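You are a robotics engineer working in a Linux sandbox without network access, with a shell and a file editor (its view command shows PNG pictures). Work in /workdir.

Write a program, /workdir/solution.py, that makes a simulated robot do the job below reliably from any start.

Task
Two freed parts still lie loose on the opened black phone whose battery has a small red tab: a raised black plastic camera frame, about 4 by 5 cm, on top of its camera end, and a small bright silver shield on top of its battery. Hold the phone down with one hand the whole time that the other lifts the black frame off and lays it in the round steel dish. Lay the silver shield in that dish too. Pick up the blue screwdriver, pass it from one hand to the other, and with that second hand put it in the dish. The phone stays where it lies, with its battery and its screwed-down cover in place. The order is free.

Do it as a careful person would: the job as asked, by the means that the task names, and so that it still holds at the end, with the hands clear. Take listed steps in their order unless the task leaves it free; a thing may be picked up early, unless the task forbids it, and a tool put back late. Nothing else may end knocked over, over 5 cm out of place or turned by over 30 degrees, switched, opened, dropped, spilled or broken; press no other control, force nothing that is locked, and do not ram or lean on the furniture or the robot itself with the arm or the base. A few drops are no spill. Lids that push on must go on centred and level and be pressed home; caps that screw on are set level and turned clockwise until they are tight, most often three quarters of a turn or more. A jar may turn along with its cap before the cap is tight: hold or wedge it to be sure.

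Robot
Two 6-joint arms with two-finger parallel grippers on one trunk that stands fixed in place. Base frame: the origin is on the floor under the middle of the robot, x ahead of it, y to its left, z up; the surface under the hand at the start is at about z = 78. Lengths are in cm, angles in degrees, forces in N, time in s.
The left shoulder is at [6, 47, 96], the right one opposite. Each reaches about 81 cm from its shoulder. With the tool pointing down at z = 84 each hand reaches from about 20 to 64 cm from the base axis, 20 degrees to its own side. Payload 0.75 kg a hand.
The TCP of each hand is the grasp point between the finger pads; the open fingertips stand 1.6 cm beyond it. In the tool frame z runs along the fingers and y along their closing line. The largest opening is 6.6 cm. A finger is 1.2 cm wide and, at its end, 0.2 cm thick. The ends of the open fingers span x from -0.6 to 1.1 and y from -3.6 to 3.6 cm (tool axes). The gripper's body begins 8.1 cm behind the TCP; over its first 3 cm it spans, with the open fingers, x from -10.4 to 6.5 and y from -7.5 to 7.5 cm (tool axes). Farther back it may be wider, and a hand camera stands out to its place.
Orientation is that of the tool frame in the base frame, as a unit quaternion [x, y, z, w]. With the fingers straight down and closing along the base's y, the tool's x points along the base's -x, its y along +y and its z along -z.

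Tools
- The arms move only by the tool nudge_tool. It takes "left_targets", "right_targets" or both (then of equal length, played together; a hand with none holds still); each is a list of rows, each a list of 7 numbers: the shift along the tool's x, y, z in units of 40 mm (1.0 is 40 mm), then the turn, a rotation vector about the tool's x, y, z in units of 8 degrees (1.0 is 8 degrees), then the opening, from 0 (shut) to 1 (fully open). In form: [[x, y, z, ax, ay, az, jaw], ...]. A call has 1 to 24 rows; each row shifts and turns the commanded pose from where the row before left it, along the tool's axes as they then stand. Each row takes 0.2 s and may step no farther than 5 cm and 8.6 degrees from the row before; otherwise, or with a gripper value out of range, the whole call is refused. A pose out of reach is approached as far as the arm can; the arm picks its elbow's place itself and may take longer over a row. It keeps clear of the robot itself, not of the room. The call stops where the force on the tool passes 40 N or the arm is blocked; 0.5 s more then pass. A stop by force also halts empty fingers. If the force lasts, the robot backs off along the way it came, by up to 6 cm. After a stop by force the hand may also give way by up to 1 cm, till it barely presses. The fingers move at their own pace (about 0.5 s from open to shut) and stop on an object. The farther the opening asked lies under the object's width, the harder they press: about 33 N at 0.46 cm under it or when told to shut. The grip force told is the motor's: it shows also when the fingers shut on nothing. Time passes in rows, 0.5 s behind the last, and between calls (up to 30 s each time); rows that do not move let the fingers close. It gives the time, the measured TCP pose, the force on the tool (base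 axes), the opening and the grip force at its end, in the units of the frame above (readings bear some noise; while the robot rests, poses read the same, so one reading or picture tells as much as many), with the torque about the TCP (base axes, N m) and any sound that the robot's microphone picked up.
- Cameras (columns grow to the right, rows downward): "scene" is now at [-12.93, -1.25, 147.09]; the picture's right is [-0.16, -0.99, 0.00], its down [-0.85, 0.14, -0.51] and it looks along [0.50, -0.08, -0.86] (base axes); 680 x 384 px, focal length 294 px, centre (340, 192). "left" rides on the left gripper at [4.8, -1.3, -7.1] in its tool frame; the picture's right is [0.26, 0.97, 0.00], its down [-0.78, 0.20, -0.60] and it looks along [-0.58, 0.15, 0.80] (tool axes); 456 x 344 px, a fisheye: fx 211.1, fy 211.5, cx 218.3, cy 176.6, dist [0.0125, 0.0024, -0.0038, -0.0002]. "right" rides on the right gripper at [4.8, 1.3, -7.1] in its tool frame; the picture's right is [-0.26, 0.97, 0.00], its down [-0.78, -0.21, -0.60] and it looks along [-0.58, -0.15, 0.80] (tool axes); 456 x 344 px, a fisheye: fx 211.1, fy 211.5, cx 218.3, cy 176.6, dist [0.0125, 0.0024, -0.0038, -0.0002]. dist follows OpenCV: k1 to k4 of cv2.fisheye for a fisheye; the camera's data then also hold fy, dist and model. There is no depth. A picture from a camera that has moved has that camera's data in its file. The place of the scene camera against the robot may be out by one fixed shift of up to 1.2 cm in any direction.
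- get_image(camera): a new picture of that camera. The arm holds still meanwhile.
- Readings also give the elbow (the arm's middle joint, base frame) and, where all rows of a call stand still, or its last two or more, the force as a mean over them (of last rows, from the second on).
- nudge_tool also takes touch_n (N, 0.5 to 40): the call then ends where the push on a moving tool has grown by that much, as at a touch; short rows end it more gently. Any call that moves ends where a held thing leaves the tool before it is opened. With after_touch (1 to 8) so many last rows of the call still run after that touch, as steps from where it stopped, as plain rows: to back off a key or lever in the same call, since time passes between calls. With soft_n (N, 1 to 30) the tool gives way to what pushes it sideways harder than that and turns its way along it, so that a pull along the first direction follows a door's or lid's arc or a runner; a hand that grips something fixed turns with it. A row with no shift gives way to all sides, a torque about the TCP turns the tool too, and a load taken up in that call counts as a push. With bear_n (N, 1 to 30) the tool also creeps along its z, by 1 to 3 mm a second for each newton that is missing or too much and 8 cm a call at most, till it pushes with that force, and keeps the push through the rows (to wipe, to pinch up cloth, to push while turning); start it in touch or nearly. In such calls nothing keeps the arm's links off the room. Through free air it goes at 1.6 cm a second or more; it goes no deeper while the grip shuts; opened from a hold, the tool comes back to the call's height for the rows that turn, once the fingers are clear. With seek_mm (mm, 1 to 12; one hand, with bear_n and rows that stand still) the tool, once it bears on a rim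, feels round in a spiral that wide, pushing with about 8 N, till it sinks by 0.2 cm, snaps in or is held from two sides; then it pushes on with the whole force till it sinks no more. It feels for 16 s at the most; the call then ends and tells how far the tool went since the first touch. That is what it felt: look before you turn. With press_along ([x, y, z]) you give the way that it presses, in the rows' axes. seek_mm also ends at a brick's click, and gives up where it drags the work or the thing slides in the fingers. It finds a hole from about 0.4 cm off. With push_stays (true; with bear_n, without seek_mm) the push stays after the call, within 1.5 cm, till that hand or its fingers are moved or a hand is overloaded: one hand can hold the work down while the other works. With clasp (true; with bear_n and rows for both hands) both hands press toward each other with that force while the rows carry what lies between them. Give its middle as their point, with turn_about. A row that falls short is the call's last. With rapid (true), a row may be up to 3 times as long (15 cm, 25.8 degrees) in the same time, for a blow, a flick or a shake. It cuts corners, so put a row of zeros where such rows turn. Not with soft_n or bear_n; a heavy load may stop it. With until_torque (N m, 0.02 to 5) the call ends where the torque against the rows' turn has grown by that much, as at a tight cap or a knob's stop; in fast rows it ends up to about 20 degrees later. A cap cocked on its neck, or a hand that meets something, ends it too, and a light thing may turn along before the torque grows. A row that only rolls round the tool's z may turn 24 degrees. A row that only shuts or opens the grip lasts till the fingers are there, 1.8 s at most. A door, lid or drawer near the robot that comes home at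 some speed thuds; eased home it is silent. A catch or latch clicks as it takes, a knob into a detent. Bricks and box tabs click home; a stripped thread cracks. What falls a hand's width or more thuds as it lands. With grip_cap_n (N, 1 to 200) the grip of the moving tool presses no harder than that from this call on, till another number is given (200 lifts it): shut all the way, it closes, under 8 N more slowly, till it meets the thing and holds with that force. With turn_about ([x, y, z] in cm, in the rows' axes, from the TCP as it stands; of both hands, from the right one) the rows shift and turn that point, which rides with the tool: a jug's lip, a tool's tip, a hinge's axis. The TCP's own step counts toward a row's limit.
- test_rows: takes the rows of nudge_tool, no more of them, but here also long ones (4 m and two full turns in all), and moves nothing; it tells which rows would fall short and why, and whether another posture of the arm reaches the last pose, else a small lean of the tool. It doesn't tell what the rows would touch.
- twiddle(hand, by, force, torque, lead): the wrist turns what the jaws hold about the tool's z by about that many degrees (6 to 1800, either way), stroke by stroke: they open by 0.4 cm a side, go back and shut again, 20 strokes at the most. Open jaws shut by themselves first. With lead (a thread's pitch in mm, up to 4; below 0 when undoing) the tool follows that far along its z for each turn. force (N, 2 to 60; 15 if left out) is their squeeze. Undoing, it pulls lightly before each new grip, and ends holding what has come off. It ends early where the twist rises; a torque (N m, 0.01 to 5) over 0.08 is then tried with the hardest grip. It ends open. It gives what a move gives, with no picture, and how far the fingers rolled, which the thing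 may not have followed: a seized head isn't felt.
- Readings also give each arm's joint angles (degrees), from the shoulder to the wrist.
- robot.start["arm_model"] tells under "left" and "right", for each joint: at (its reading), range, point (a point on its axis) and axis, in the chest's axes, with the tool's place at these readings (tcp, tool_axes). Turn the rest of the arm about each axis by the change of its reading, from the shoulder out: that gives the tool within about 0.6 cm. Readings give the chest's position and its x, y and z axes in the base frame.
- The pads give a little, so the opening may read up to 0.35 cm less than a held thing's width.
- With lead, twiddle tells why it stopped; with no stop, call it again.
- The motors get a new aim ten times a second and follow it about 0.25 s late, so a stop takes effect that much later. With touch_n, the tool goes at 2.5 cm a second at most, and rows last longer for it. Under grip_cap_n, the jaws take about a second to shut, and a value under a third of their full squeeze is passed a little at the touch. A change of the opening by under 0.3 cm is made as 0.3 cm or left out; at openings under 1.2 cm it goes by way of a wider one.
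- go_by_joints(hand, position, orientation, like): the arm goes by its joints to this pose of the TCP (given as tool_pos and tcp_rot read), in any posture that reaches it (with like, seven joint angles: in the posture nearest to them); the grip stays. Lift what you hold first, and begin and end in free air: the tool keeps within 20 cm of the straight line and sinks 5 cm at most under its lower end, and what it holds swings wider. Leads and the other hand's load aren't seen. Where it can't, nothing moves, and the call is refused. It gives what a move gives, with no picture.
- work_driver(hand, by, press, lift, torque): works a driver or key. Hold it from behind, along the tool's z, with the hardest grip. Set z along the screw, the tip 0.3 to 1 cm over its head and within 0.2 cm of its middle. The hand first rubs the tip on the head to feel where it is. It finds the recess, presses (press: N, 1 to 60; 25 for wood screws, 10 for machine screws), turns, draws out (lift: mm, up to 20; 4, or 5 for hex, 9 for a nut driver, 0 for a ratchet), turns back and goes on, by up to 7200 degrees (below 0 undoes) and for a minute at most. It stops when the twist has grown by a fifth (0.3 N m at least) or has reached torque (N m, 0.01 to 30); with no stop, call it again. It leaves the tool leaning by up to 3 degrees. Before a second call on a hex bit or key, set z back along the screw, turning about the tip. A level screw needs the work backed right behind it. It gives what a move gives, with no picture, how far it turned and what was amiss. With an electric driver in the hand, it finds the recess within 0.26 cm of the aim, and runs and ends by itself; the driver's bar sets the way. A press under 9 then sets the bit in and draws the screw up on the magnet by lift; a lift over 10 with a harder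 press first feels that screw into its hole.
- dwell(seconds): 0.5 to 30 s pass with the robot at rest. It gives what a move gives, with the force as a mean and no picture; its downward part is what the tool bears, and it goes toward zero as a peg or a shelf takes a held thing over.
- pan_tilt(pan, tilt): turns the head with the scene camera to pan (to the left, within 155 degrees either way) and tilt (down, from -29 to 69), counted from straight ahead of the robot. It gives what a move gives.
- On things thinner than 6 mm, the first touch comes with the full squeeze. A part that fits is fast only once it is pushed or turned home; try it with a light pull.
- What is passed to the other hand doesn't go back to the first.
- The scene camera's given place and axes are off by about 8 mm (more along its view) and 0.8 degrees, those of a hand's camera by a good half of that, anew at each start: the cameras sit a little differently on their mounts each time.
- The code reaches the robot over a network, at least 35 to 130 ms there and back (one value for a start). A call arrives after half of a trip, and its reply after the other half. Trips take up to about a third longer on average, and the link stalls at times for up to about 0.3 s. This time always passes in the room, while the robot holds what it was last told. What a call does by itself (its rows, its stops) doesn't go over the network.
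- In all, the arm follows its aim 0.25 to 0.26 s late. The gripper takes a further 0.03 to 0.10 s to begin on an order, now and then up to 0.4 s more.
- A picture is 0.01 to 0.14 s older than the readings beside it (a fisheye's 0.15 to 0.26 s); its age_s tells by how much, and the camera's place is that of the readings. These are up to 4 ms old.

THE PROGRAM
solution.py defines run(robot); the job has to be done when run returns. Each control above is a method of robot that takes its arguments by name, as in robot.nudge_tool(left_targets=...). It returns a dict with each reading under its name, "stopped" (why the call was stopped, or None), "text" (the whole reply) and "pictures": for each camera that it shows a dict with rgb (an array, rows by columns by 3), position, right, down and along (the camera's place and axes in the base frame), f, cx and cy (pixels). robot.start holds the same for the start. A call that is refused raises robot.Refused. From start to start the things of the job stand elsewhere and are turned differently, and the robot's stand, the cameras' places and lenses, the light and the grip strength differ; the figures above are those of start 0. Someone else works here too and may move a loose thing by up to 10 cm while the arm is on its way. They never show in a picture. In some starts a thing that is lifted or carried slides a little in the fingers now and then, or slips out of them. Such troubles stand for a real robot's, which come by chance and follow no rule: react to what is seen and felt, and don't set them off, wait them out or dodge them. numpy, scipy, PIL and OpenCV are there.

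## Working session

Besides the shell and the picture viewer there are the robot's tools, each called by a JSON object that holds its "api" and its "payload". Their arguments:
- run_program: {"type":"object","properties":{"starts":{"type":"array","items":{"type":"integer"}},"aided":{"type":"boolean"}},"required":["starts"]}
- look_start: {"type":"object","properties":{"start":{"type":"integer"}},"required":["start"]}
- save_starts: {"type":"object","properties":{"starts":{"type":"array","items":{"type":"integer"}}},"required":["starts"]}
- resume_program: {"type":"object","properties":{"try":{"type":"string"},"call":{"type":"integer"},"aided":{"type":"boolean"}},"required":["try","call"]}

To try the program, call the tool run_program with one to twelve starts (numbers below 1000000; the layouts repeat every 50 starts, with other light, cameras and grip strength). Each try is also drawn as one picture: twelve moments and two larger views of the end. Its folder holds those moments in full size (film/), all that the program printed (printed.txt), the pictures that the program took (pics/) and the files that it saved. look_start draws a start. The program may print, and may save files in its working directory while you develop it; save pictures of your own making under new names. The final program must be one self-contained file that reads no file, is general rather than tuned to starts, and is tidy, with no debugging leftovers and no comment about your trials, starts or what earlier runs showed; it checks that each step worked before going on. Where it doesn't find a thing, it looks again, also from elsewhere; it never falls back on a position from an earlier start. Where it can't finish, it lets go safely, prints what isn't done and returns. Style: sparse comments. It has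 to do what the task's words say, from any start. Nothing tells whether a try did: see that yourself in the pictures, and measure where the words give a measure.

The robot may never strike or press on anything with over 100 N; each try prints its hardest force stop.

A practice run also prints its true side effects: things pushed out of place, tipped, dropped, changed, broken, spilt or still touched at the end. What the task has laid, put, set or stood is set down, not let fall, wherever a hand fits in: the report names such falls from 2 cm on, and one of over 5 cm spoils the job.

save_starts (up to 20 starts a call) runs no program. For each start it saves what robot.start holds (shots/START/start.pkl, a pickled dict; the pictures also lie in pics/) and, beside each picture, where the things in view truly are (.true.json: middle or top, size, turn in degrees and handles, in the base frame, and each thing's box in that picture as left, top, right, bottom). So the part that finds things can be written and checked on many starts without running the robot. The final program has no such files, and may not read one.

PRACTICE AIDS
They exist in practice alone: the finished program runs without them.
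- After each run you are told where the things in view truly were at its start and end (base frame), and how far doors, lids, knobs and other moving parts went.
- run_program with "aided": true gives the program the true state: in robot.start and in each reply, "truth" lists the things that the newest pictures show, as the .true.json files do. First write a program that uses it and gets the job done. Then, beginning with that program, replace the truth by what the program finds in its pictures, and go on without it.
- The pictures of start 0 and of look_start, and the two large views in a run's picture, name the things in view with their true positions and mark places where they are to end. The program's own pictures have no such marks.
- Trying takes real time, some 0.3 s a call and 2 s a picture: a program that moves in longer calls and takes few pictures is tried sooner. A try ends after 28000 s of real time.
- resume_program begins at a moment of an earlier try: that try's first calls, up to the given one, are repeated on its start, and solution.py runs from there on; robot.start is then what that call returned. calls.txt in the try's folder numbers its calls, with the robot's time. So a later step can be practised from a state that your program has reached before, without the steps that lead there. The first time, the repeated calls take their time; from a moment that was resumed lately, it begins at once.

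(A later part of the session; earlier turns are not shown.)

```bash
cd /workdir; sed -n 118,190p runs/047_start0/log.txt | cut -c1-200; echo ------; sed -n 118,175p runs/047_start9/log.txt | cut -c1-200; cat runs/047_start9/printed.txt | tail
```

```text
 77 pic 16 left
 77 phone quality 0.93
 77 fix left shift [-0.01 -0.06  0.5 ] [0.16 0.28 0.87] slip [-0.45  0.3  -0.44] at [6.06 7.99 6.87] phone [35.62 10.14]
 77 track black frame [32.8  25.35 78.2 ] -110 up [0. 0.] score 0.0 ERR [-7.02 16.21 -0.7 ] yaw 252 (tilt 0)
 77 track black frame [32.86 25.22 78.2 ] 66 up [0. 0.] score 0.0 ERR [-6.96 16.08 -0.7 ] yaw 68 (tilt 0)
 78 move left to [48.19 11.23 85.  ] off [ 0.22 -0.09  0.02] 0.1 F [-17.66  14.77  -1.52] w 6.6 effort 0.01
 80 pic 17 left
 80 phone quality 0.33
 80 phone quality 0.05
 80 dish quality 0.96 0.96 dz 0.03 [-0.66  0.48  0.12]
 80 fix left slip [-0.45  0.3  -0.41] dish [53.17  2.09 82.3 ]
 80 track black frame [41.47 18.05 78.2 ] 73 up [0. 0.] score 0.0 ERR [ 1.64  8.91 -0.7 ] yaw 75 (tilt 0)
 80 track black frame [41.73 19.07 78.2 ] -104 up [0. 0.] score 0.0 ERR [ 1.91  9.93 -0.7 ] yaw 258 (tilt 0)
 82 move left to [32.29  9.11 85.  ] off [ 0.04  0.02 -0.03] 0.1 F [ 14.3  -12.14  -5.69] w 6.6 effort 0.24
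 84 pic 18 left
 84 phone quality 0.88
 84 fix left shift [-0.45  0.1  -1.  ] [ 0.32  0.51 -1.25] slip [-0.91  0.4  -1.42] at [-3.78 -0.83  5.28] phone [35.62 10.14]
 84 track black frame [37.47 10.8  78.9 ] -116 up [0. 0.] score 1.14 ERR [-2.35  1.66  0.  ] yaw 246 (tilt 0)
 84 track black frame [38.17 10.83 78.9 ] 55 up [0. 0.] score 0.24 ERR [-1.66  1.7   0.  ] yaw 57 (tilt 0)
 86 move left to [41.32  0.13 85.  ] off [-0.05  0.03  0.09] 0.2 F [ 2.92 -3.38  5.08] w 6.6 effort 0.27
 88 pic 19 left
 88 phone quality 0
 88 phone quality 0.11
 88 dish quality 0.86 1.0 dz 0.79 [ 0.68 -1.05 -0.19]
 88 fix left slip [-0.91  0.4  -0.63] dish [52.15  2.22 82.3 ]
 88 track black frame [38.61  9.12 78.9 ] 16 up [0. 0.] score 1.0 ERR [-1.21 -0.02  0.  ] yaw 18 (tilt 0)
 88 track black frame [37.74  8.74 78.9 ] -165 up [0. 0.] score 0.4 ERR [-2.08 -0.4   0.  ] yaw 197 (tilt 0)
 89 move left to [51.75  3.4  85.  ] off [-0.16  0.05 -0.1 ] 0.3 F [-12.77  10.72   2.14] w 6.6 effort 0.13
 91 pic 20 left
 91 dish quality 0.95 0.97 dz 0.2 [-0.18  0.72  0.1 ]
 91 fix left slip [-0.91  0.4  -0.43] dish [52.91  2.24 82.3 ]
 91 track black frame [61.73 -0.45 78.2 ] 62 up [0. 0.] score 0.0 ERR [21.91 -9.69 -0.7 ] yaw 64 (tilt 0)
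 91 track black frame [61.75  0.11 78.2 ] -131 up [0. 0.] score 0.0 ERR [21.92 -9.13 -0.7 ] yaw 231 (tilt 0)
 91 grasp left black frame 2.4 Grasp(x=0, yaw=0, pitch=5, width=4.0, opening=5.8, way_out=array([0., 0., 1.]))
 92 move left to [40.39  9.38 84.73] off [-0.06  0.01 -0.02] 0.2 F [ 16.03 -16.27  -3.32] w 5.8 effort 0.03
 94 pic 21 left
 94 phone quality 0.93
 94 fix left shift [ 0.7  -0.47  0.09] [-0.53 -0.69  1.  ] slip [-0.21 -0.08 -0.34] at [ 5.36 -1.3   6.11] phone [35.62 10.14]
 94 dish quality 0.9 1.0 dz -0.03 [-0.04  0.16  0.01]
 94 fix left slip [-0.21 -0.08 -0.37] dish [53.07  1.81 82.3 ]
 94 track black frame [39.92  9.33 78.9 ] 0 up [0. 0.] score 1.3 ERR [0.09 0.1  0.  ] yaw 2 (tilt 0)
 95 move left to [40.25  9.33 81.23] off [-0.03 -0.01  0.09] 0.2 F [ 4.33 -4.28  5.24] w 5.8 effort 0.04
 97 pic 22 left
 97 phone quality 0.92
 97 fix left shift [-0.11  0.05  0.09] [ 0.51 -0.17  0.41] slip [-0.32 -0.03 -0.28] at [ 4.45 -0.82  2.66] phone [35.62 10.14]
 97 track black frame [39.99  9.33 78.9 ] -1 up [0. 0.] score 1.84 ERR [0.16 0.1  0.  ] yaw 1 (tilt 0)
 98 move left to [40.32  9.33 80.03] off [ 0.05 -0.03 -0.06] 0.2 F [-14.12  14.37   1.2 ] w 5.8 effort 0.04
100 pic 23 left
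100 phone quality 0.92
100 fix left shift [ 0.01  0.04 -0.01] [0.01 0.1  0.02] slip [-0.31  0.01 -0.29] at [ 4.76 -0.9   1.28] phone [35.62 10.14]
100 track black frame [39.99  9.33 78.9 ] -1 up [0. 0.] score 1.9 ERR [0.16 0.1  0.  ] yaw 1 (tilt 0)
101 move left to [40.32  9.33 79.83] off [ 0.07 -0.01  0.05] 0.2 F [ 1.4  -2.08  4.15] w 5.2 effort 0.04
102 move left to [40.32  9.33 78.78] off [ 0.09 -0.03  0.19] 0.2 F [ 4.33 -4.62  4.92] w 5.2 effort 0.04
103 press left [ 0.03  0.02 -0.08] F [ 1.1 -0.2  5.2]
104 press left [ 0.02  0.03 -0.09] F [-5.6  5.9  9.4]
106 pic 24 left
108 jaw left 0 3.91
109 move left to [40.35  9.46 84.64] off [-0.18  0.09 -0.24] 0.4 F [-2.49  3.09 -8.44] w 3.91 effort 0.04
110 jaw left 0 3.91
110 EXP cycle black frame 20 0
111 move left to [37.95  7.48 83.5 ] off [ 0.13 -0.12  0.09] 0.4 F [ 11.3  -15.48  -3.65] w 3.91 effort 0.05
112 move left to [40.17  9.51 82.5 ] off [-0.09 -0.08  0.14] 0.1 F [-13.66  14.56  -0.3 ] w 3.91 effort 0.04
112 EXP cycle black frame 20 1
113 move left to [37.95  7.48 83.5 ] off [ 0.17 -0.14  0.09] 0.2 F [ 11.51 -15.69  -3.44] w 3.91 effort 0.05
114 move left to [40.17  9.51 82.5 ] off [-0.09 -0.08  0.05] 0.3 F [-14.14  14.71   0.  ] w 3.91 effort 0.04
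114 EXP cycle black frame 20 2
115 move left to [37.95  7.48 83.5 ] off [0.12 0.01 0.17] 0.4 F [ 11.17 -15.8   -3.6 ] w 3.91 effort 0.05
116 move left to [40.17  9.51 82.5 ] off [-0.05 -0.01  0.09] 0.3 F [-11.62  11.97   0.35] w 3.91 effort 0.04
116 EXP cycle black frame 20 3
117 move left to [37.95  7.48 83.5 ] off [ 0.08  0.05 -0.03] 0.2 F [ 11.23 -15.35  -3.57] w 3.91 effort 0.05
118 move left to [40.17  9.51 82.5 ] off [-0.    0.04 -0.03] 0.1 F [-13.89  14.69  -0.01] w 3.91 effort 0.04
118 EXP survived black frame 20
119 jaw left 0 3.94
------
 79 dish quality 0.9 1.0 dz 0.16 [-1.38 -1.41  0.8 ]
 79 fix left slip [-0.19  0.16  0.13] dish [55.75  2.6  82.3 ]
 79 lay 2.2 [-32  35   0] [-1.7   1.05 79.55] [-44.29  60.35  56.81  14.76  29.3  -23.28]
 80 move left to [54.46  3.41 82.1 ] off [0.09 0.04 0.05] 0.3 F [ 4.46 -4.26  4.97] w 3.94 effort 0.06
 82 pic 10 left
 82 dish quality 0.89 0.92 dz 0.17 [-0.09  0.37  0.06]
 82 fix left slip [-0.19  0.16  0.3 ] dish [55.68  2.47 82.3 ]
 83 move left to [54.38  3.27 80.9 ] off [-0.02 -0.08  0.07] 0.3 F [ 5.27 -4.46  5.  ] w 3.94 effort 0.04
 84 move left to [54.38  3.27 79.5 ] off [-0.01 -0.08  0.28] 0.3 F [ 3.81 -3.47  5.7 ] w 3.94 effort 0.03
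 86 pic 11 left
 87 jaw left 4.62 4.64
 88 move left to [54.32  3.25 85.54] off [-0.05  0.07 -0.39] 0.4 F [-2.49  2.54 -8.53] w 4.64 effort 0.08
 90 pic 12 left
 90 dish quality 0.9 0.95 dz -0.09 [-0.1   0.07  0.07]
 90 fix left slip [-0.19  0.16  0.21] dish [55.64  2.48 82.3 ]
 90 track black frame [53.87  3.51 78.4 ] -30 up [0. 0.] score 11.33 ERR [ 0.33 -0.17 -0.2 ] yaw 0 (tilt 0)
 91 move right to [30.66  2.95 82.15] off [ 0.06 -0.26 -0.61] 0.4 F [ 1.03  2.14 -7.84] w 0.0 effort 0.27
 92 move right to [ 28. -30. 100.] off [-0.45  0.22  0.66] 0.9 F [-0.59  0.64 -8.95] w 0.0 effort 0.02
 93 move left to [ 28.  30. 100.] off [-0.19  0.09  0.41] 1.0 F [ 9.62 -8.68  3.1 ] w 4.64 effort 0.01
 94 jaw left 6.6 6.61
 95 move left to [34.37  4.88 85.  ] off [ 0.08 -0.04  0.14] 0.4 F [-11.36  17.96  -1.22] w 6.61 effort 0.0
 97 pic 13 left
 97 phone quality 0.96
 97 fix left shift [-0.04 -0.12 -0.16] [ 2.54 -1.31  0.02] slip [-0.23  0.04  0.05] at [-2.17 -0.89  6.29] phone [36.57  5.61]
 97 track silver shield [35.14  5.56 78.75] 1 up [0. 0.] score 3.76 ERR [ 0.07 -0.05 -0.05] yaw 1 (tilt 0)
 97 track silver shield [35.14  5.56 78.75] -179 up [0. 0.] score 3.76 ERR [ 0.07 -0.05 -0.05] yaw 181 (tilt 0)
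 97 grasp left silver shield 2.1 Grasp(x=0, yaw=0, pitch=40, width=1.8, opening=3.6, way_out=array([0., 0., 1.]))
 98 move left to [35.51  5.57 85.01] off [ 0.04 -0.13 -0.04] 0.3 F [  6.71 -17.82  -5.29] w 3.6 effort 0.13
100 pic 14 left
100 phone quality 0.95
100 fix left shift [-0.41  0.66 -0.78] [-2.9   1.9   2.44] slip [-0.64  0.7  -0.73] at [-1.44  0.52  5.5 ] phone [36.57  5.61]
100 track silver shield [35.14  5.56 78.75] 0 up [0. 0.] score 3.74 ERR [ 0.07 -0.05 -0.05] yaw 0 (tilt 0)
101 move left to [35.51  5.56 81.51] off [ 0.01 -0.02  0.17] 0.4 F [ 0.89 -4.75  4.42] w 3.6 effort 0.15
103 pic 15 left
103 phone quality 0.95
103 fix left shift [ 0.04  0.14 -0.03] [-0.54 -0.08 -0.1 ] slip [-0.6   0.84 -0.76] at [-1.03  0.12  2.91] phone [36.57  5.61]
103 track silver shield [35.21  5.56 78.75] 1 up [0. 0.] score 3.61 ERR [ 0.14 -0.05 -0.05] yaw 1 (tilt 0)
104 move left to [35.58  5.57 80.31] off [ 0.06 -0.06  0.04] 0.2 F [-6.45 14.26  4.56] w 3.6 effort 0.16
106 pic 16 left
106 phone quality 0.95
106 fix left shift [0.01 0.02 0.02] [ 0.09 -0.15 -0.09] slip [-0.59  0.87 -0.73] at [-0.9  -0.1   1.68] phone [36.57  5.61]
106 track silver shield [35.28  5.57 78.75] 0 up [0. 0.] score 3.68 ERR [ 0.21 -0.05 -0.05] yaw 0 (tilt 0)
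107 move left to [35.65  5.57 80.11] off [ 0.05 -0.14  0.16] 0.4 F [  4.04 -14.31  -5.57] w 2.73 effort 0.16
108 move left to [35.65  5.57 79.06] off [ 0.06 -0.05 -0.01] 0.1 F [ 0.93 -4.95  4.75] w 2.73 effort 0.16
109 press left [ 0.08 -0.06  0.02] F [-0.1 -6.4  8.6]
111 pic 17 left
113 jaw left 0 1.74
114 move left to [35.81  5.6  85.06] off [ 0.03  0.11 -0.09] 0.3 F [-0.55  3.14 -8.65] w 1.74 effort 0.14
115 jaw left 0 1.74
115 EXP cycle silver shield 15 0
116 move left to [33.42  3.91 83.5 ] off [ 0.08 -0.03 -0.09] 0.4 F [-7.48 14.62  2.01] w 1.74 effort 0.07
117 move left to [35.85  5.66 82.5 ] off [ 0.06  0.19 -0.14] 0.3 F [ 1.96 -2.38  4.02] w 1.74 effort 0.15
117 EXP cycle silver shield 15 1
118 move left to [33.42  3.91 83.5 ] off [-0.02  0.   -0.08] 0.1 F [-1.44  2.24 -8.65] w 1.74 effort 0.07
119 move left to [35.85  5.66 82.5 ] off [-0.03 -0.07  0.07] 0.2 F [ 2.41 -3.31  4.13] w 1.74 effort 0.15
119 EXP cycle silver shield 15 2
120 move left to [33.42  3.91 83.5 ] off [-0.04  0.03 -0.  ] 0.4 F [-1.2   1.3  -8.34] w 1.74 effort 0.07
121 move left to [35.85  5.66 82.5 ] off [-0.02  0.16 -0.01] 0.2 F [ 2.34 -2.72  4.52] w 1.74 effort 0.15
```

```bash
cd /workdir; awk '$1>=126 && $1<=186' runs/047_start0/log.txt | cut -c1-190 | grep -v -E "phone quality|dish quality" ; echo ------; awk '$1>=121' runs/047_start9/log.txt | cut -c1-190 | grep -v -E "phone quality|dish quality"; cat runs/047_start9/printed.txt | tail; ls runs/047_start9
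```

```text
126    [call 126] nudge_tool stopped in row 6 (left hand): the held thing left the tool; the commanded pose is now the measured one
126 EXP LOST black frame 8 the black frame slipped out of the left hand
128 bear right [29.58  8.16 78.92] [-0.1   0.06  9.39]
129 jaw left 6.6 6.48
130 move left to [38.2   6.74 88.  ] off [-0.03 -0.09 -0.17] 0.5 F [ 3.93 -4.81  6.28] w 6.6 effort 0.03
132 pic 25 left
132 fix left shift [ 0.25 -0.09 -0.24] [-0.72  0.08 -1.12] slip [-0.06 -0.08 -0.53] at [ 2.72 -3.6   8.85] phone [35.62 10.14]
132 track black frame [37.94  6.34 78.67] 0 up [0.   0.25] score 7.09 ERR [ 0.12  0.   -0.13] yaw 2 (tilt 18)
132 track black frame [37.8   6.34 78.67] 180 up [ 0.   -0.25] score 5.03 ERR [-0.02  0.   -0.13] yaw 182 (tilt 18)
132 grasp left black frame 8.9 Grasp(x=0, yaw=180, pitch=20, width=4.0, opening=5.8, way_out=array([0., 0., 1.]))
134 move left to [37.49  6.34 84.86] off [ 0.08 -0.04 -0.15] 0.4 F [ 4.87 -5.56  5.36] w 5.7 effort 1.39
136 pic 26 left
136 track black frame [37.85  6.01 78.67] 0 up [0.   0.25] score 4.81 ERR [ 0.12 -0.33 -0.13] yaw 3 (tilt 18)
137 move left to [37.39  6.01 81.36] off [-0.02 -0.04 -0.12] 0.6 F [-0.49  1.4   4.52] w 5.7 effort 1.19
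139 pic 27 left
139 track black frame [37.86  5.95 78.67] -1 up [-0.    0.25] score 4.67 ERR [ 0.14 -0.39 -0.13] yaw 2 (tilt 18)
140 move left to [37.41  5.95 80.16] off [-0.02  0.03 -0.05] 0.3 F [ 5.84 -5.2   5.13] w 5.7 effort 1.22
142 pic 28 left
142 track black frame [37.8   5.88 78.67] -1 up [0.   0.25] score 4.51 ERR [ 0.08 -0.35 -0.13] yaw 2 (tilt 18)
143 move left to [37.35  5.89 79.96] off [-0.09  0.03 -0.06] 0.3 F [-2.74  3.62  3.76] w 5.2 effort 1.21
144 move left to [37.35  5.89 78.91] off [-0.14  0.01  0.24] 0.3 F [-18.54  19.48   8.1 ] w 5.24 effort 1.17
145 press left [-0.12 -0.01  0.28] F [-12.8  13.6  11.8]
147 pic 29 left
149 jaw left 0 0.36
150 jaw left 5.2 5.19
150 TROUBLE the left hand missed the black frame (opening 0.36 cm)
152 move left to [37.39  6.01 84.86] off [-0.03  0.1  -0.45] 0.4 F [-4.    3.39 -8.02] w 5.24 effort 1.51
153 bear right [29.48  8.16 78.93] [-0.96 -1.46  9.17]
154 jaw left 6.6 6.6
156 move left to [38.41  5.09 85.  ] off [-0.01 -0.07  0.05] 0.5 F [ 4.27 -4.32  5.9 ] w 6.6 effort 0.12
158 pic 30 left
158 fix left shift [-0.2  -0.07 -0.11] [-0.05 -0.43  1.02] slip [-0.26 -0.15 -0.63] at [ 2.47 -5.21  6.21] phone [35.62 10.14]
158 track black frame [37.9   4.79 78.55] 1 up [0.   0.19] score 9.39 ERR [ 0.18  0.05 -0.05] yaw 1 (tilt 10)
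158 track black frame [37.69  4.79 78.55] 180 up [ 0.   -0.19] score 6.46 ERR [-0.03  0.05 -0.05] yaw 181 (tilt 10)
158 grasp left black frame 11.0 Grasp(x=-1, yaw=180, pitch=25, width=4.0, opening=5.8, way_out=array([0., 0., 1.]))
160 move left to [36.46  4.76 84.9 ] off [ 0.11 -0.14  0.07] 0.5 F [ 6.3  -5.84  5.42] w 5.8 effort 3.01
162 pic 31 left
162 track black frame [37.76  4.54 78.2 ] -1 up [0. 0.] score 7.08 ERR [ 0.04 -0.19 -0.4 ] yaw 0 (tilt 10)
163 move left to [36.33  4.57 81.4 ] off [-0.09 -0.07 -0.02] 0.2 F [ 6.47 -5.76  4.78] w 5.8 effort 2.8
165 pic 32 left
165 track black frame [37.62  4.48 78.2 ] 0 up [0. 0.] score 5.64 ERR [-0.2  -0.26 -0.4 ] yaw 1 (tilt 10)
166 move left to [36.19  4.47 80.2 ] off [-0.16 -0.   -0.14] 0.3 F [ 6.38 -6.96  5.  ] w 5.8 effort 2.49
168 pic 33 left
168 fix left shift [-0.1   0.22 -0.33] [-0.13  0.17 -0.17] slip [-0.35  0.08 -0.96] at [ 0.2  -5.43  0.99] phone [35.62 10.14]
168 track black frame [37.81  4.74 78.54] -2 up [-0.01  0.19] score 8.54 ERR [-0.01  0.01 -0.06] yaw 0 (tilt 10)
169 move left to [36.38  4.79 80.  ] off [-0.11  0.01  0.02] 0.2 F [-23.17  22.68   0.98] w 5.2 effort 3.11
170 move left to [36.38  4.79 78.95] off [ 0.17 -0.26  0.13] 0.7 F [-13.24  13.57   3.29] w 5.2 effort 3.02
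171 press left [ 0.17 -0.27  0.04] F [-14.6  13.5   5.9]
173 pic 34 left
176 jaw left 0 2.07
177 jaw left 5.2 5.19
177 TROUBLE the left hand missed the black frame (opening 2.07 cm)
179 move left to [36.33  4.57 84.9 ] off [-0.   -0.13 -0.06] 0.5 F [-3.37  3.87 -7.96] w 5.19 effort 4.09
180 bear right [29.44  8.16 78.93] [0.21 1.63 9.84]
181 jaw left 6.6 6.58
182 move left to [38.42  3.94 85.  ] off [-0.02  0.1  -0.22] 0.2 F [ 18.71 -22.06  -0.6 ] w 6.58 effort 0.5
184 pic 35 left
184 fix left shift [-0.01 -0.74  0.41] [0.54 0.45 2.98] slip [-0.37 -0.67 -0.55] at [ 2.62 -6.89  6.5 ] phone [35.62 10.14]
184 track black frame [37.79  2.82 78.2 ] -4 up [0. 0.] score 9.59 ERR [-0.13 -0.01  0.  ] yaw -1 (tilt 0)
184 track black frame [37.58  2.89 78.2 ] 175 up [0. 0.] score 6.36 ERR [-0.34  0.06  0.  ] yaw 178 (tilt 0)
184 grasp left black frame inf None
185 move right to [29.49  8.08 82.23] off [-0.23 -1.01 -2.5 ] 2.9 F [-0.9  -1.92 -8.45] w 0.0 effort 0.01
185 TROUBLE no free way for the right hand
------
121 move left to [35.85  5.66 82.5 ] off [-0.02  0.16 -0.01] 0.2 F [ 2.34 -2.72  4.52] w 1.74 effort 0.15
121 EXP cycle silver shield 15 3
122 move left to [33.42  3.91 83.5 ] off [-0.06  0.   -0.02] 0.2 F [-1.38  2.1  -8.59] w 1.74 effort 0.07
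123    [call 123] nudge_tool stopped in row 7 (left hand): the held thing left the tool; the commanded pose is now the measured one
123 EXP LOST silver shield 15 the silver shield slipped out of the left hand
125 jaw left 6.6 6.58
126 move left to [36.04  4.88 85.  ] off [-0.11 -0.14  0.21] 0.7 F [-10.86  15.4   -0.66] w 6.58 effort 0.0
128 pic 18 left
128 fix left shift [ 0.4  -0.73  0.85] [ 0.99 -4.44  0.92] slip [-0.19  0.13  0.11] at [-0.25 -1.61  7.37] phone [36.57  5.61]
128 track silver shield [29.1   8.2  78.51] 47 up [ 0.07 -0.37] score 0.29 ERR [-6.37  2.99 -1.09] yaw 44 (tilt 90)
128 track silver shield [29.1   8.2  78.51] -133 up [-0.07  0.37] score 0.29 ERR [-6.37  2.99 -1.09] yaw 224 (tilt 90)
129 move left to [37.16  4.81 85.  ] off [ 0.03 -0.08  0.22] 0.3 F [-13.08  18.04  -0.88] w 6.58 effort 0.15
131 pic 19 left
131 fix left shift [-0.08 -0.   -0.09] [ 0.21 -0.1   0.16] slip [-0.27  0.13  0.02] at [ 0.55 -0.9   6.44] phone [36.57  5.61]
131 track silver shield [29.81  9.46 78.52] 49 up [-0.07 -0.37] score 0.27 ERR [-5.65  4.25 -1.08] yaw 47 (tilt 90)
131 track silver shield [29.81  9.46 78.52] -131 up [0.07 0.37] score 0.27 ERR [-5.65  4.25 -1.08] yaw 227 (tilt 90)
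132 move left to [43.1   7.16 85.  ] off [ 0.12 -0.16  0.03] 0.5 F [-11.91  13.27   0.05] w 6.58 effort 0.16
134 pic 20 left
134 fix left slip [-0.27  0.13 -0.03] dish [55.47  3.13 82.3 ]
134 track silver shield [52.65  0.96 78.43] -2 up [-0.01  0.22] score 0.69 ERR [18.08 -4.58 -1.17] yaw -3 (tilt 90)
134 track silver shield [52.38  0.95 78.44] -176 up [-0.11  0.01] score 0.75 ERR [17.8  -4.58 -1.16] yaw 182 (tilt 90)
135 move left to [36.13 13.96 85.  ] off [ 0.19 -0.08  0.2 ] 0.5 F [ 12.79 -14.37  -2.24] w 6.58 effort 0.0
137 pic 21 left
137 track silver shield [34.82  7.08 78.75] 134 up [0. 0.] score 0.5 ERR [-0.65  1.86 -0.85] yaw 132 (tilt 90)
137 track silver shield [34.82  7.08 78.75] -46 up [0. 0.] score 0.5 ERR [-0.65  1.86 -0.85] yaw -48 (tilt 90)
138 move left to [26.9  4.8 85. ] off [-0.17 -0.02  0.19] 0.3 F [-5.28 12.09  0.78] w 6.58 effort 0.0
140 pic 22 left
140 fix left shift [-0.17 -0.2   0.03] [ 0.25  0.65 -0.46] slip [-0.44 -0.06  0.  ] at [-10.02  -0.87   6.51] phone [36.57  5.61]
140 track silver shield [19.74  2.66 78.05] 44 up [0. 0.] score 0.15 ERR [-15.73  -2.55  -1.55] yaw 42 (tilt 90)
140 track silver shield [19.74  2.66 78.05] -136 up [0. 0.] score 0.15 ERR [-15.73  -2.55  -1.55] yaw 222 (tilt 90)
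141 move left to [34.45 -1.58 85.  ] off [ 0.17 -0.12  0.08] 0.6 F [-11.81  20.62  -0.76] w 6.58 effort 0.15
143 pic 23 left
143 track silver shield [29.46  4.12 78.75] 2 up [ 0.36 -0.01] score 0.34 ERR [-6.01 -1.09 -0.85] yaw 0 (tilt 90)
143 track silver shield [29.39  4.19 78.75] 179 up [0. 0.] score 0.36 ERR [-6.08 -1.02 -0.85] yaw 177 (tilt 90)
144 move left to [54.15  3.82 85.  ] off [-0.13 -0.26 -0.13] 0.4 F [-16.37  15.14   2.16] w 6.58 effort 0.0
146 pic 24 left
146 fix left slip [-0.44 -0.06  0.35] dish [55.2   2.23 82.3 ]
146 track silver shield [57.02  1.13 78.25] 59 up [0. 0.] score 1.59 ERR [22.71 -3.5  -1.35] yaw 56 (tilt 90)
146 track silver shield [57.02  1.13 78.25] -121 up [0. 0.] score 1.59 ERR [22.71 -3.5  -1.35] yaw 237 (tilt 90)
147 jaw left 6.6 6.58
148 move left to [55.53  2.47 85.  ] off [ 0.05 -0.15  0.07] 0.2 F [-17.34  15.01   2.25] w 6.58 effort 0.09
150 pic 25 left
150 fix left slip [-0.44 -0.06  0.51] dish [55.18  2.06 82.3 ]
150 track silver shield [54.89  7.06 78.76] -3 up [-0.09  0.37] score 1.63 ERR [20.61  2.6  -0.84] yaw -4 (tilt 90)
150 track silver shield [54.89  7.06 78.76] 177 up [ 0.09 -0.37] score 1.63 ERR [20.61  2.6  -0.84] yaw 175 (tilt 90)
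151 move left to [53.72  3.57 85.  ] off [-0.1  -0.03 -0.45] 0.7 F [ 18.36 -16.63  -5.16] w 6.58 effort 0.01
153 pic 26 left
153 fix left slip [-0.44 -0.06  0.5 ] dish [55.12  2.23 82.3 ]
153 track silver shield [56.7   0.64 78.25] 59 up [0. 0.] score 1.85 ERR [22.48 -3.99 -1.35] yaw 56 (tilt 90)
153 track silver shield [56.7   0.64 78.25] -121 up [0. 0.] score 1.85 ERR [22.48 -3.99 -1.35] yaw 237 (tilt 90)
154 move left to [62.05  4.17 85.  ] off [-0.11  0.06 -0.1 ] 0.5 F [-20.73  15.75   2.67] w 6.58 effort 0.78
156 pic 27 left
156 fix left slip [-0.44 -0.06  0.56] dish [55.35  1.94 82.3 ]
156 track silver shield [58.78 -0.89 78.25] 48 up [0. 0.] score 1.19 ERR [24.33 -5.23 -1.35] yaw 46 (tilt 90)
156 track silver shield [58.78 -0.89 78.25] -132 up [0. 0.] score 1.19 ERR [24.33 -5.23 -1.35] yaw 226 (tilt 90)
157 move left to [55.4 11.3 85. ] off [-0.13 -0.   -0.22] 0.3 F [ 19.44 -15.16  -4.15] w 6.58 effort 0.01
159 pic 28 left
159 fix left slip [-0.44 -0.06  0.25] dish [55.33  2.7  82.3 ]
159 track silver shield [59.19  4.87 78.25] 119 up [0. 0.] score 1.07 ERR [24.76 -0.23 -1.35] yaw 116 (tilt 90)
159 track silver shield [59.19  4.87 78.25] -61 up [0. 0.] score 1.07 ERR [24.76 -0.23 -1.35] yaw -63 (tilt 90)
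160 move left to [46.67  2.61 85.  ] off [-0.07  0.25 -0.09] 0.4 F [-12.23  14.12  -1.77] w 6.58 effort 0.0
162 pic 29 left
162 fix left slip [-0.44 -0.06  0.27] dish [55.06  2.61 82.3 ]
162 track silver shield [55.95  5.66 78.25] 145 up [0. 0.] score 1.56 ERR [21.79  0.65 -1.35] yaw 143 (tilt 90)
162 track silver shield [55.95  5.66 78.25] -35 up [0. 0.] score 1.56 ERR [21.79  0.65 -1.35] yaw -37 (tilt 90)
163 move left to [53.61 -4.21 85.  ] off [-0.16  0.02  0.21] 0.1 F [-16.55  17.92   2.25] w 6.58 effort 0.47
165 pic 30 left
165 fix left slip [-0.44 -0.06  0.65] dish [55.1   1.75 82.3 ]
165 track silver shield [52.73 -2.5  78.75] 155 up [0.07 0.37] score 1.41 ERR [18.53 -6.65 -0.85] yaw 153 (tilt 90)
165 track silver shield [52.77 -2.46 78.73] -23 up [-0.06 -0.37] score 1.4 ERR [18.57 -6.62 -0.87] yaw -24 (tilt 90)
166 move left to [37.16  4.81 85.  ] off [ 0.06  0.19 -0.07] 0.4 F [ 6.49 -8.12 -5.02] w 6.58 effort 0.11
168 pic 31 left
168 fix left shift [ 0.22  0.19 -0.56] [ 3.01 -0.69  0.48] slip [-0.22  0.13  0.09] at [ 0.86 -0.44  5.7 ] phone [36.57  5.61]
168 track silver shield [28.9   8.44 78.52] 44 up [ 0.07 -0.37] score 0.31 ERR [-6.57  3.23 -1.08] yaw 42 (tilt 90)
168 track silver shield [28.9   8.44 78.52] -136 up [-0.07  0.37] score 0.31 ERR [-6.57  3.23 -1.08] yaw 222 (tilt 90)
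169 jaw left 6.6 6.58
170 move left to [53.34  8.33 85.  ] off [ 0.07 -0.24  0.24] 0.7 F [-11.28   9.21   1.89] w 6.58 effort 0.01
172 pic 32 left
172 fix left slip [-0.22  0.13  0.15] dish [55.55  2.81 82.3 ]
172 track silver shield [57.01  1.07 78.25] 59 up [0. 0.] score 1.64 ERR [22.36 -4.14 -1.35] yaw 57 (tilt 90)
172 track silver shield [57.01  1.07 78.25] -121 up [0. 0.] score 1.64 ERR [22.36 -4.14 -1.35] yaw 237 (tilt 90)
173 move left to [53.63  3.11 85.  ] off [ 0.1  -0.04  0.09] 0.3 F [-15.48  14.97   1.47] w 6.58 effort 0.02
175 pic 33 left
175 fix left slip [-0.22  0.13  0.37] dish [55.38  2.41 82.3 ]
175 track silver shield [57.22  1.41 78.25] 59 up [0. 0.] score 1.62 ERR [22.74 -3.4  -1.35] yaw 56 (tilt 90)
175 track silver shield [57.22  1.41 78.25] -121 up [0. 0.] score 1.62 ERR [22.74 -3.4  -1.35] yaw 237 (tilt 90)
176 move left to [59.78  9.9  85.  ] off [ 0.09 -0.08  0.01] 0.4 F [-20.33  13.93   0.25] w 6.58 effort 0.08
178 pic 34 left
178 fix left slip [-0.22  0.13  0.5 ] dish [55.72  2.52 82.3 ]
178 track silver shield [59.88  1.77 78.25] 71 up [0. 0.] score 1.27 ERR [25.07 -3.15 -1.35] yaw 69 (tilt 90)
178 track silver shield [59.88  1.77 78.25] -109 up [0. 0.] score 1.27 ERR [25.07 -3.15 -1.35] yaw 249 (tilt 90)
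179 move left to [53.2  17.13 85.  ] off [ 0.16 -0.09  0.04] 0.6 F [ 7.96 -6.   -6.09] w 6.58 effort 0.05
181 pic 35 left
181 track silver shield [61.96 21.08 78.05] 40 up [0. 0.] score 0.62 ERR [26.49 15.86 -1.55] yaw 38 (tilt 90)
181 track silver shield [61.96 21.08 78.05] -140 up [0. 0.] score 0.62 ERR [26.49 15.86 -1.55] yaw 218 (tilt 90)
182 move left to [44.48  8.48 85.  ] off [-0.02 -0.03  0.16] 0.5 F [-17.43  17.89  -0.99] w 6.58 effort 0.14
184 pic 36 left
184 fix left slip [-0.22  0.13 -0.59] dish [55.19  3.61 82.3 ]
184 track silver shield [52.99  1.21 78.25] 151 up [0. 0.] score 1.45 ERR [18.7  -4.8  -1.35] yaw 149 (tilt 90)
184 track silver shield [52.99  1.21 78.25] -29 up [0. 0.] score 1.45 ERR [18.7  -4.8  -1.35] yaw -31 (tilt 90)
185 move left to [53.48 -0.52 85.  ] off [-0.07 -0.05 -0.05] 0.1 F [-16.42  18.33   1.37] w 6.58 effort 0.23
187 pic 37 left
187 fix left slip [-0.22  0.13  0.41] dish [55.38  2.26 82.3 ]
187 track silver shield [51.34 -0.61 78.75] 132 up [0.08 0.37] score 1.83 ERR [16.85 -5.27 -0.85] yaw 130 (tilt 90)
187 track silver shield [51.34 -0.61 78.74] -48 up [-0.08 -0.37] score 1.83 ERR [16.86 -5.27 -0.86] yaw -49 (tilt 90)
188 move left to [37.16  4.81 85.  ] off [0.28 0.23 0.08] 0.4 F [-13.51  19.05  -1.81] w 6.58 effort 0.11
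190 pic 38 left
190 fix left shift [-0.01  0.02 -0.37] [ 2.71 -0.72  0.33] slip [-0.23  0.15  0.04] at [ 0.87 -0.6   6.02] phone [36.57  5.61]
190 track silver shield [29.9   9.41 78.52] 48 up [-0.06 -0.37] score 0.27 ERR [-5.57  4.19 -1.08] yaw 46 (tilt 90)
190 track silver shield [29.9   9.41 78.52] -132 up [0.06 0.37] score 0.27 ERR [-5.57  4.19 -1.08] yaw 226 (tilt 90)
191 jaw left 6.6 6.58
192 move left to [55.53  2.41 85.  ] off [ 0.12 -0.07  0.05] 0.3 F [-14.05  12.86   2.11] w 6.58 effort 0.06
194 pic 39 left
194 fix left slip [-0.23  0.15  0.44] dish [55.42  2.31 82.3 ]
194 track silver shield [55.18  7.28 78.76] -2 up [-0.09  0.37] score 1.56 ERR [20.66  2.57 -0.84] yaw -3 (tilt 90)
194 track silver shield [55.2   7.27 78.75] 178 up [ 0.11 -0.33] score 1.52 ERR [20.67  2.56 -0.85] yaw 175 (tilt 90)
195 move left to [53.9  3.6 85. ] off [-0.08 -0.04 -0.26] 0.3 F [ 17.7  -17.59  -5.09] w 6.58 effort 0.01
197 pic 40 left
197 fix left slip [-0.23  0.15  0.46] dish [55.37  2.42 82.3 ]
197 track silver shield [57.09  1.12 78.25] 59 up [0. 0.] score 1.67 ERR [22.62 -3.71 -1.35] yaw 56 (tilt 90)
197 track silver shield [57.09  1.12 78.25] -121 up [0. 0.] score 1.67 ERR [22.62 -3.71 -1.35] yaw 237 (tilt 90)
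198 move left to [62.04  4.11 85.  ] off [-0.1  -0.34 -0.05] 0.1 F [-21.11  16.6    2.21] w 6.58 effort 0.78
200 pic 41 left
200 fix left slip [-0.23  0.15  0.42] dish [55.43  2.16 82.3 ]
200 track silver shield [58.81 -0.91 78.25] 45 up [0. 0.] score 1.11 ERR [24.28 -5.47 -1.35] yaw 43 (tilt 90)
200 track silver shield [58.81 -0.91 78.25] -135 up [0. 0.] score 1.11 ERR [24.28 -5.47 -1.35] yaw 222 (tilt 90)
201 move left to [55.39 11.24 85.  ] off [-0.03  0.06 -0.16] 0.4 F [ 18.26 -14.29  -4.19] w 6.58 effort 0.01
203 pic 42 left
203 fix left slip [-0.23  0.15  0.26] dish [55.53  2.91 82.3 ]
203 track silver shield [57.32  1.84 78.25] 61 up [0. 0.] score 1.55 ERR [22.69 -3.46 -1.35] yaw 59 (tilt 90)
203 track silver shield [57.32  1.84 78.25] -119 up [0. 0.] score 1.55 ERR [22.69 -3.46 -1.35] yaw 239 (tilt 90)
204 move left to [46.66  2.55 85.  ] off [-0.06 -0.02  0.02] 0.3 F [-12.18  13.78  -0.6 ] w 6.58 effort 0.0
206 pic 43 left
206 fix left slip [-0.23  0.15  0.28] dish [55.28  2.8  82.3 ]
206 track silver shield [55.86  6.07 78.25] 147 up [0. 0.] score 1.59 ERR [21.49  0.87 -1.35] yaw 145 (tilt 90)
206 track silver shield [55.86  6.07 78.25] -33 up [0. 0.] score 1.59 ERR [21.49  0.87 -1.35] yaw -35 (tilt 90)
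207 move left to [53.61 -4.27 85.  ] off [ 0.06 -0.03  0.11] 0.2 F [-16.79  18.78   2.68] w 6.58 effort 0.51
209 pic 44 left
209 fix left slip [-0.23  0.15  0.61] dish [55.31  2.03 82.3 ]
209 track silver shield [52.32 -0.89 78.75] 69 up [-0.05  0.37] score 1.74 ERR [17.91 -5.32 -0.85] yaw 66 (tilt 90)
209 track silver shield [52.71 -1.11 78.51] -115 up [ 0.14 -0.01] score 1.41 ERR [18.3  -5.54 -1.09] yaw 242 (tilt 90)
210 move left to [37.16  4.81 85.  ] off [-0.01  0.24  0.17] 0.5 F [ 6.57 -8.15 -4.9 ] w 6.58 effort 0.12
212 pic 45 left
212 fix left shift [ 0.01 -0.02 -0.52] [ 3.09 -0.48  0.42] slip [-0.22  0.13  0.09] at [ 0.58 -0.63  5.98] phone [36.57  5.61]
212 track silver shield [30.02  9.89 78.51] 59 up [-0.07 -0.37] score 0.26 ERR [-5.45  4.68 -1.09] yaw 56 (tilt 90)
212 track silver shield [30.02  9.89 78.51] -121 up [0.07 0.37] score 0.26 ERR [-5.45  4.68 -1.09] yaw 236 (tilt 90)
213 move left to [ 28.  30. 100.] off [0.12 0.3  0.54] 1.4 F [ 9.16 -9.3   3.14] w 6.58 effort 0.02
calls.txt
film
film.png
kept.pkl
log.txt
pics
printed.txt
solution.py
```

```bash
cd /workdir; cat src/24_things.py; cat src/22_dish.py | head -60; cat dev/show.py | head -30; rm -f v/a.png; python dev/show.py 047_start9 3 1.0 18 19 21 23 24 26
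```

```text
# ---------------------------------------------------------------- the loose things

def blueness(colour):
    return ramp(contrast(colour, 2, 1), 0.03, 0.13) * ramp(contrast(colour, 0, 1), -0.2, -0.1)


def darkness(colour):
    return ramp(colour.mean(-1), 0.5, 0.32) * ramp(contrast(colour, 0, 2), 0.2, 0.12) * (1 - blueness(colour))


def silveriness(colour):
    return np.maximum(colour[..., 2] - 1.5 * np.maximum(colour[..., 0] - colour[..., 2], 0), 0.3)


def standing_out(image, seen, cell):
    """1 just inside a bright patch's edge and -1 just outside it."""
    near, wide = (blur(image * seen, s / cell) / (blur(seen, s / cell) + 1e-4) for s in (0.06, 0.3))
    return np.tanh((near - wide) / 0.015)


class Thing:
    """Something that goes into the dish. Its frame lies in its middle, with x along its length.

    It is found by laying its weights over the evidence in a picture from above.
    Its grips are rows of: place along x, turn of the hand, width there, and a cost.
    """
    allowance_on_steel = pitch = tilt_cost = 0

    def __init__(self):
        self.pose = self.guess = None
        self.laid = False
        self.tried = collections.Counter()

    def lies(self, where):
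        self.pose, self.guess = where, where[:3, 3]

    def spotted(self, sighting):
        """Take a sighting for the thing's pose, if it is good enough."""
        good = sighting.score >= self.least_score
        if good:
            self.lies(sighting.pose)
        return good

    def body(self):
        _, _, half_x, half_y, radius = self.shape
        x, y = half_x - 0.2 * radius, half_y - 0.2 * radius
        return filled(box((-x, x), (-y, y), (-self.thickness / 2, self.thickness / 2)), 5)

    def match(self, view, guess, reach, yaws, cell, backdrop):
        """The best pose near a guess and its score. backdrop(view, points) tells what else is there."""
        half, reach = cell * np.ceil(np.array([norm(self.body, axis=1).max() + 0.7, reach]) / cell)
        points = apply(guess, plane_grid(half + reach, half + reach, cell))
        colour, seen = view.sample(points)
        expected, usable = backdrop(view, points)
        seen = (seen * usable).astype(np.float32)
        evidence = (np.dstack(self.evidence(colour, seen, expected, cell)) * seen[..., None]).astype(np.float32)
        best = (guess, -np.inf)
        for yaw in yaws:
            weights = np.dstack(self.weights(plane_grid(half, half, cell) @ turn('z', yaw), cell))
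            score = cv2.matchTemplate(evidence, weights.astype(np.float32), cv2.TM_CCORR) * cell ** 2
            _, value, _, (i, j) = cv2.minMaxLoc(score)
            if value > best[1]:
                best = (guess @ pose((i * cell - reach, j * cell - reach, 0), turn('z', yaw)), value)
        return best


class Frame(Thing):
    name, shape, thickness, squeeze, play = 'black frame', FRAME_SHAPE, 0.4, 8, 1.2
    least_score, sure_score, tilt_cost = 0.9, 1.7, 0.03
    grips = [(0, 0, 4.0, 0), (-1, 0, 4.0, 0.4), (1, 0, 4.0, 0.4), (0, 90, 5.7, 1)]
    window, bar = (-0.37, 0, 1.02, 1.68, 0), (1.52, -1.3, 0.86, 0.2, 0)

    def evidence(self, colour, seen, expected, cell):
        dark, model = (blur(darkness(image), 0.08 / cell) for image in (colour, expected))
        return np.maximum(dark - model, 0), np.maximum(model - dark, 0), 1 - np.maximum(dark, model)

    def weights(self, points, cell):
        edge = outside(points, *self.shape)
        bar = within(outside(points, *self.bar), cell)
        solid = within(edge, cell) - within(outside(points, *self.window), cell)
        return 2 * solid - within(edge - 0.7, cell), 2 * bar, bar - solid


class Shield(Thing):
    name, shape, thickness, squeeze, play = 'silver shield', SHIELD_SHAPE, 0.1, 6, 0.9
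    least_score, sure_score, allowance_on_steel = 2.1, 3.2, 0.8
    pitch, tilt_cost = 35, 0.2
    grips = [(0, 0, 1.8, 0), (-0.7, 0, 1.8, 0.4), (0.7, 0, 1.8, 0.4), (0, 90, 3.6, 1)]

    def evidence(self, colour, seen, expected, cell):
        silver = silveriness(colour)
        return standing_out(silver, seen, cell), ramp(silver, 0.45, 0.32)

    def weights(self, points, cell):
        edge = outside(points, *self.shape[:4], 0.6)
        return 2 * within(edge, cell) - within(edge + 0.3, cell) - within(edge - 0.25, cell), -within(edge, cell)


class Driver(Thing):
    name, shape, thickness, squeeze, play = 'blue screwdriver', (0, 0, 4.15, 0.5, 0.5), 1.0, 20, 1.5
    least_score, sure_score = 2.5, 5
    giving_grips, grips = [(2.35, 0, 0.95, 0)], [(-2, 0, 1.0, 0), (-1, 0, 1.0, 0), (0.3, 0, 1.0, 0)]
    # The handle's radius along its length, the light ring on it, and the end of the shaft.
    profile = np.array([(-4.15, 0.3), (-3.9, 0.52), (0.3, 0.49), (1.05, 0.41), (2, 0.48), (2.9, 0.47), (4.15, 0.22)]).T
    ring, tip = -3.05, 7.05
    body = np.r_[box(np.linspace(-4.1, 3, 6), (-0.3, 0.3), (-0.5, 0.5)), box((5, 6, tip), [0], [0])]

    def evidence(self, colour, seen, expected, cell):
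        return blueness(colour), standing_out(silveriness(colour), seen, cell)

    def weights(self, points, cell):
        x, y = points[..., 0], np.abs(points[..., 1])
        edge = np.maximum(y - np.interp(x, *self.profile), np.abs(x) - self.shape[2])
        handle = within(edge, cell) * (1 - within(np.abs(x - self.ring) - 0.08, cell))
        shaft = within(np.maximum(self.shape[2] - x, x - self.tip), cell)
        return 2 * handle - within(edge - 0.6, cell), shaft * (2 * within(y - 0.12, cell) - within(y - 0.24, cell))

    def align(self, view, guess, leeway):
        """Its pose in the air, fitted to the handle's silhouette, and the share of that which agrees."""
        rows, columns = np.indices(view.free.shape)[:, ::2, ::2]
        rays = view.rays(np.dstack([columns, rows]))

        def off_axis(driver):
            eye, sight = apply(inv(driver), view.camera[:3, 3]), rays @ driver[:3, :3]
            depth = -(sight[..., 1:] @ eye[1:]) / ((sight[..., 1:] ** 2).sum(-1) + 1e-9)
            x = np.clip(eye[0] + depth * sight[..., 0], -3.65, 3.95)
            return norm(np.cross(x[..., None] * [1, 0, 0] - eye, sight), axis=-1) - np.interp(x, *self.profile)

        def moved(x):
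            return guess @ small_move([*x[:3], 0, *x[3:]])

        usable = (view.free * (1 - darkness(view.rgb)))[::2, ::2] * (off_axis(guess) < 3 * leeway[0] + 1)
        blue = blueness(view.rgb)[::2, ::2] * usable
        x = np.zeros(5)
        for sigma in (10, 4, 1):
            def misfit(x):
                error = blur(within(off_axis(moved(x)), 0.15) * usable - blue, sigma)[::sigma, ::sigma]
                return np.r_[error.ravel() * sigma, x / leeway]

            x = least_squares(misfit, x, jac=functools.partial(slopes, misfit, leeway / 30), max_nfev=8).x
        drawn = (off_axis(moved(x)) < 0) * usable
        return moved(x), np.minimum(drawn, blue).sum() / max(np.maximum(drawn, blue * (off_axis(moved(x)) < 1)).sum(), 50)


def slopes(function, steps, x):
    here = function(x)
    return np.array([(function(x + step) - here) / step.sum() for step in np.diag(steps)]).T


# ---------------------------------------------------------------- the dish

RIM_RADIUS, RIM_LEVEL = 7.2, TABLE + 4.3
FLOOR_RADIUS, FLOOR_LEVEL = 5.7, TABLE + 0.2


def steel(rgb):
    """1 where the colour is a light grey, 0 on wood and on dark things."""
    return ramp(contrast(rgb, 0, 2), 0.19, 0.06) * ramp(rgb[..., 2], 0.15, 0.3)


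def search_dish(view, guess, reach):
    """The middle of the dish's rim near a guess, and the quality of the match."""
    cell = 0.25
    middle = np.array([*guess[:2], RIM_LEVEL])
    template = blur(norm(plane_grid(9, 9, cell), axis=-1) < RIM_RADIUS, 1.5)
    colour, seen = view.sample(middle + plane_grid(9 + reach, 9 + reach, cell))
    _, value, _, (i, j) = cv2.minMaxLoc(correlate(blur(steel(colour), 1), seen, template))
    return middle + (i * cell - reach, j * cell - reach, 0), value


def align_dish(view, dish):
    """The camera's pose, moved so that the rim fits the picture, and the fit's quality."""
    def moved(x):
        return pose(dish) @ small_move([*x, 0]) @ pose(-dish) @ view.camera

    def outline(x):
        angles = np.linspace(0, 2 * np.pi, 90, endpoint=False)
        a, b = (view.project(dish + RIM_RADIUS * np.stack([np.cos(t), np.sin(t), 0 * t], 1), moved(x))
                for t in (angles, angles + 0.01))
        return a, unit(b - a) @ [[0, -1], [1, 0]]

    image = blur(steel(view.rgb), 1)
    x, quality = fit_outline(image, view.free, outline, np.array([3, 3, 1, 1, 1]), (14, 7, 4), 0.15)
    return moved(x), quality


def dish_inside(radius):
    """Height of the dish's floor and of its wall, which is thought to go on above the rim."""
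    return FLOOR_LEVEL + np.maximum(radius - FLOOR_RADIUS, 0) * (RIM_LEVEL - FLOOR_LEVEL) / (RIM_RADIUS - FLOOR_RADIUS)


def dish_outline(radius, margin=0.45):
    """The height that a hand has to keep at a distance from the dish's middle."""
    return np.where(radius < RIM_RADIUS + margin, np.minimum(dish_inside(radius + margin), RIM_LEVEL + margin), PHONE_TOP + margin)


def dish_clearance(points, dish):
    wall = np.array([RIM_RADIUS - FLOOR_RADIUS, RIM_LEVEL - FLOOR_LEVEL])
    section = np.stack([across(points - dish) - FLOOR_RADIUS, points[:, 2] - FLOOR_LEVEL], 1)
    along = np.clip(section @ wall / (wall @ wall), 0, 1)
    return norm(section - along[:, None] * wall, axis=1).min()


import sys,pickle,cv2,numpy as np
sys.path.append('/workdir'); from mont import mont
run=sys.argv[1];K=pickle.load(open(f'/workdir/runs/{run}/kept.pkl','rb'));cols=int(sys.argv[2]);sc=float(sys.argv[3])
ims=[]
for i in (map(int,sys.argv[4:]) if sys.argv[4:] else range(len(K))):
    im=K[i]['picture']['rgb'][...,::-1].copy();cv2.putText(im,f"{i} {K[i]['tag']}",(3,14),0,.5,(0,255,0),1);ims.append(im)
mont(ims,'/workdir/v/a.png',cols,sc)
```

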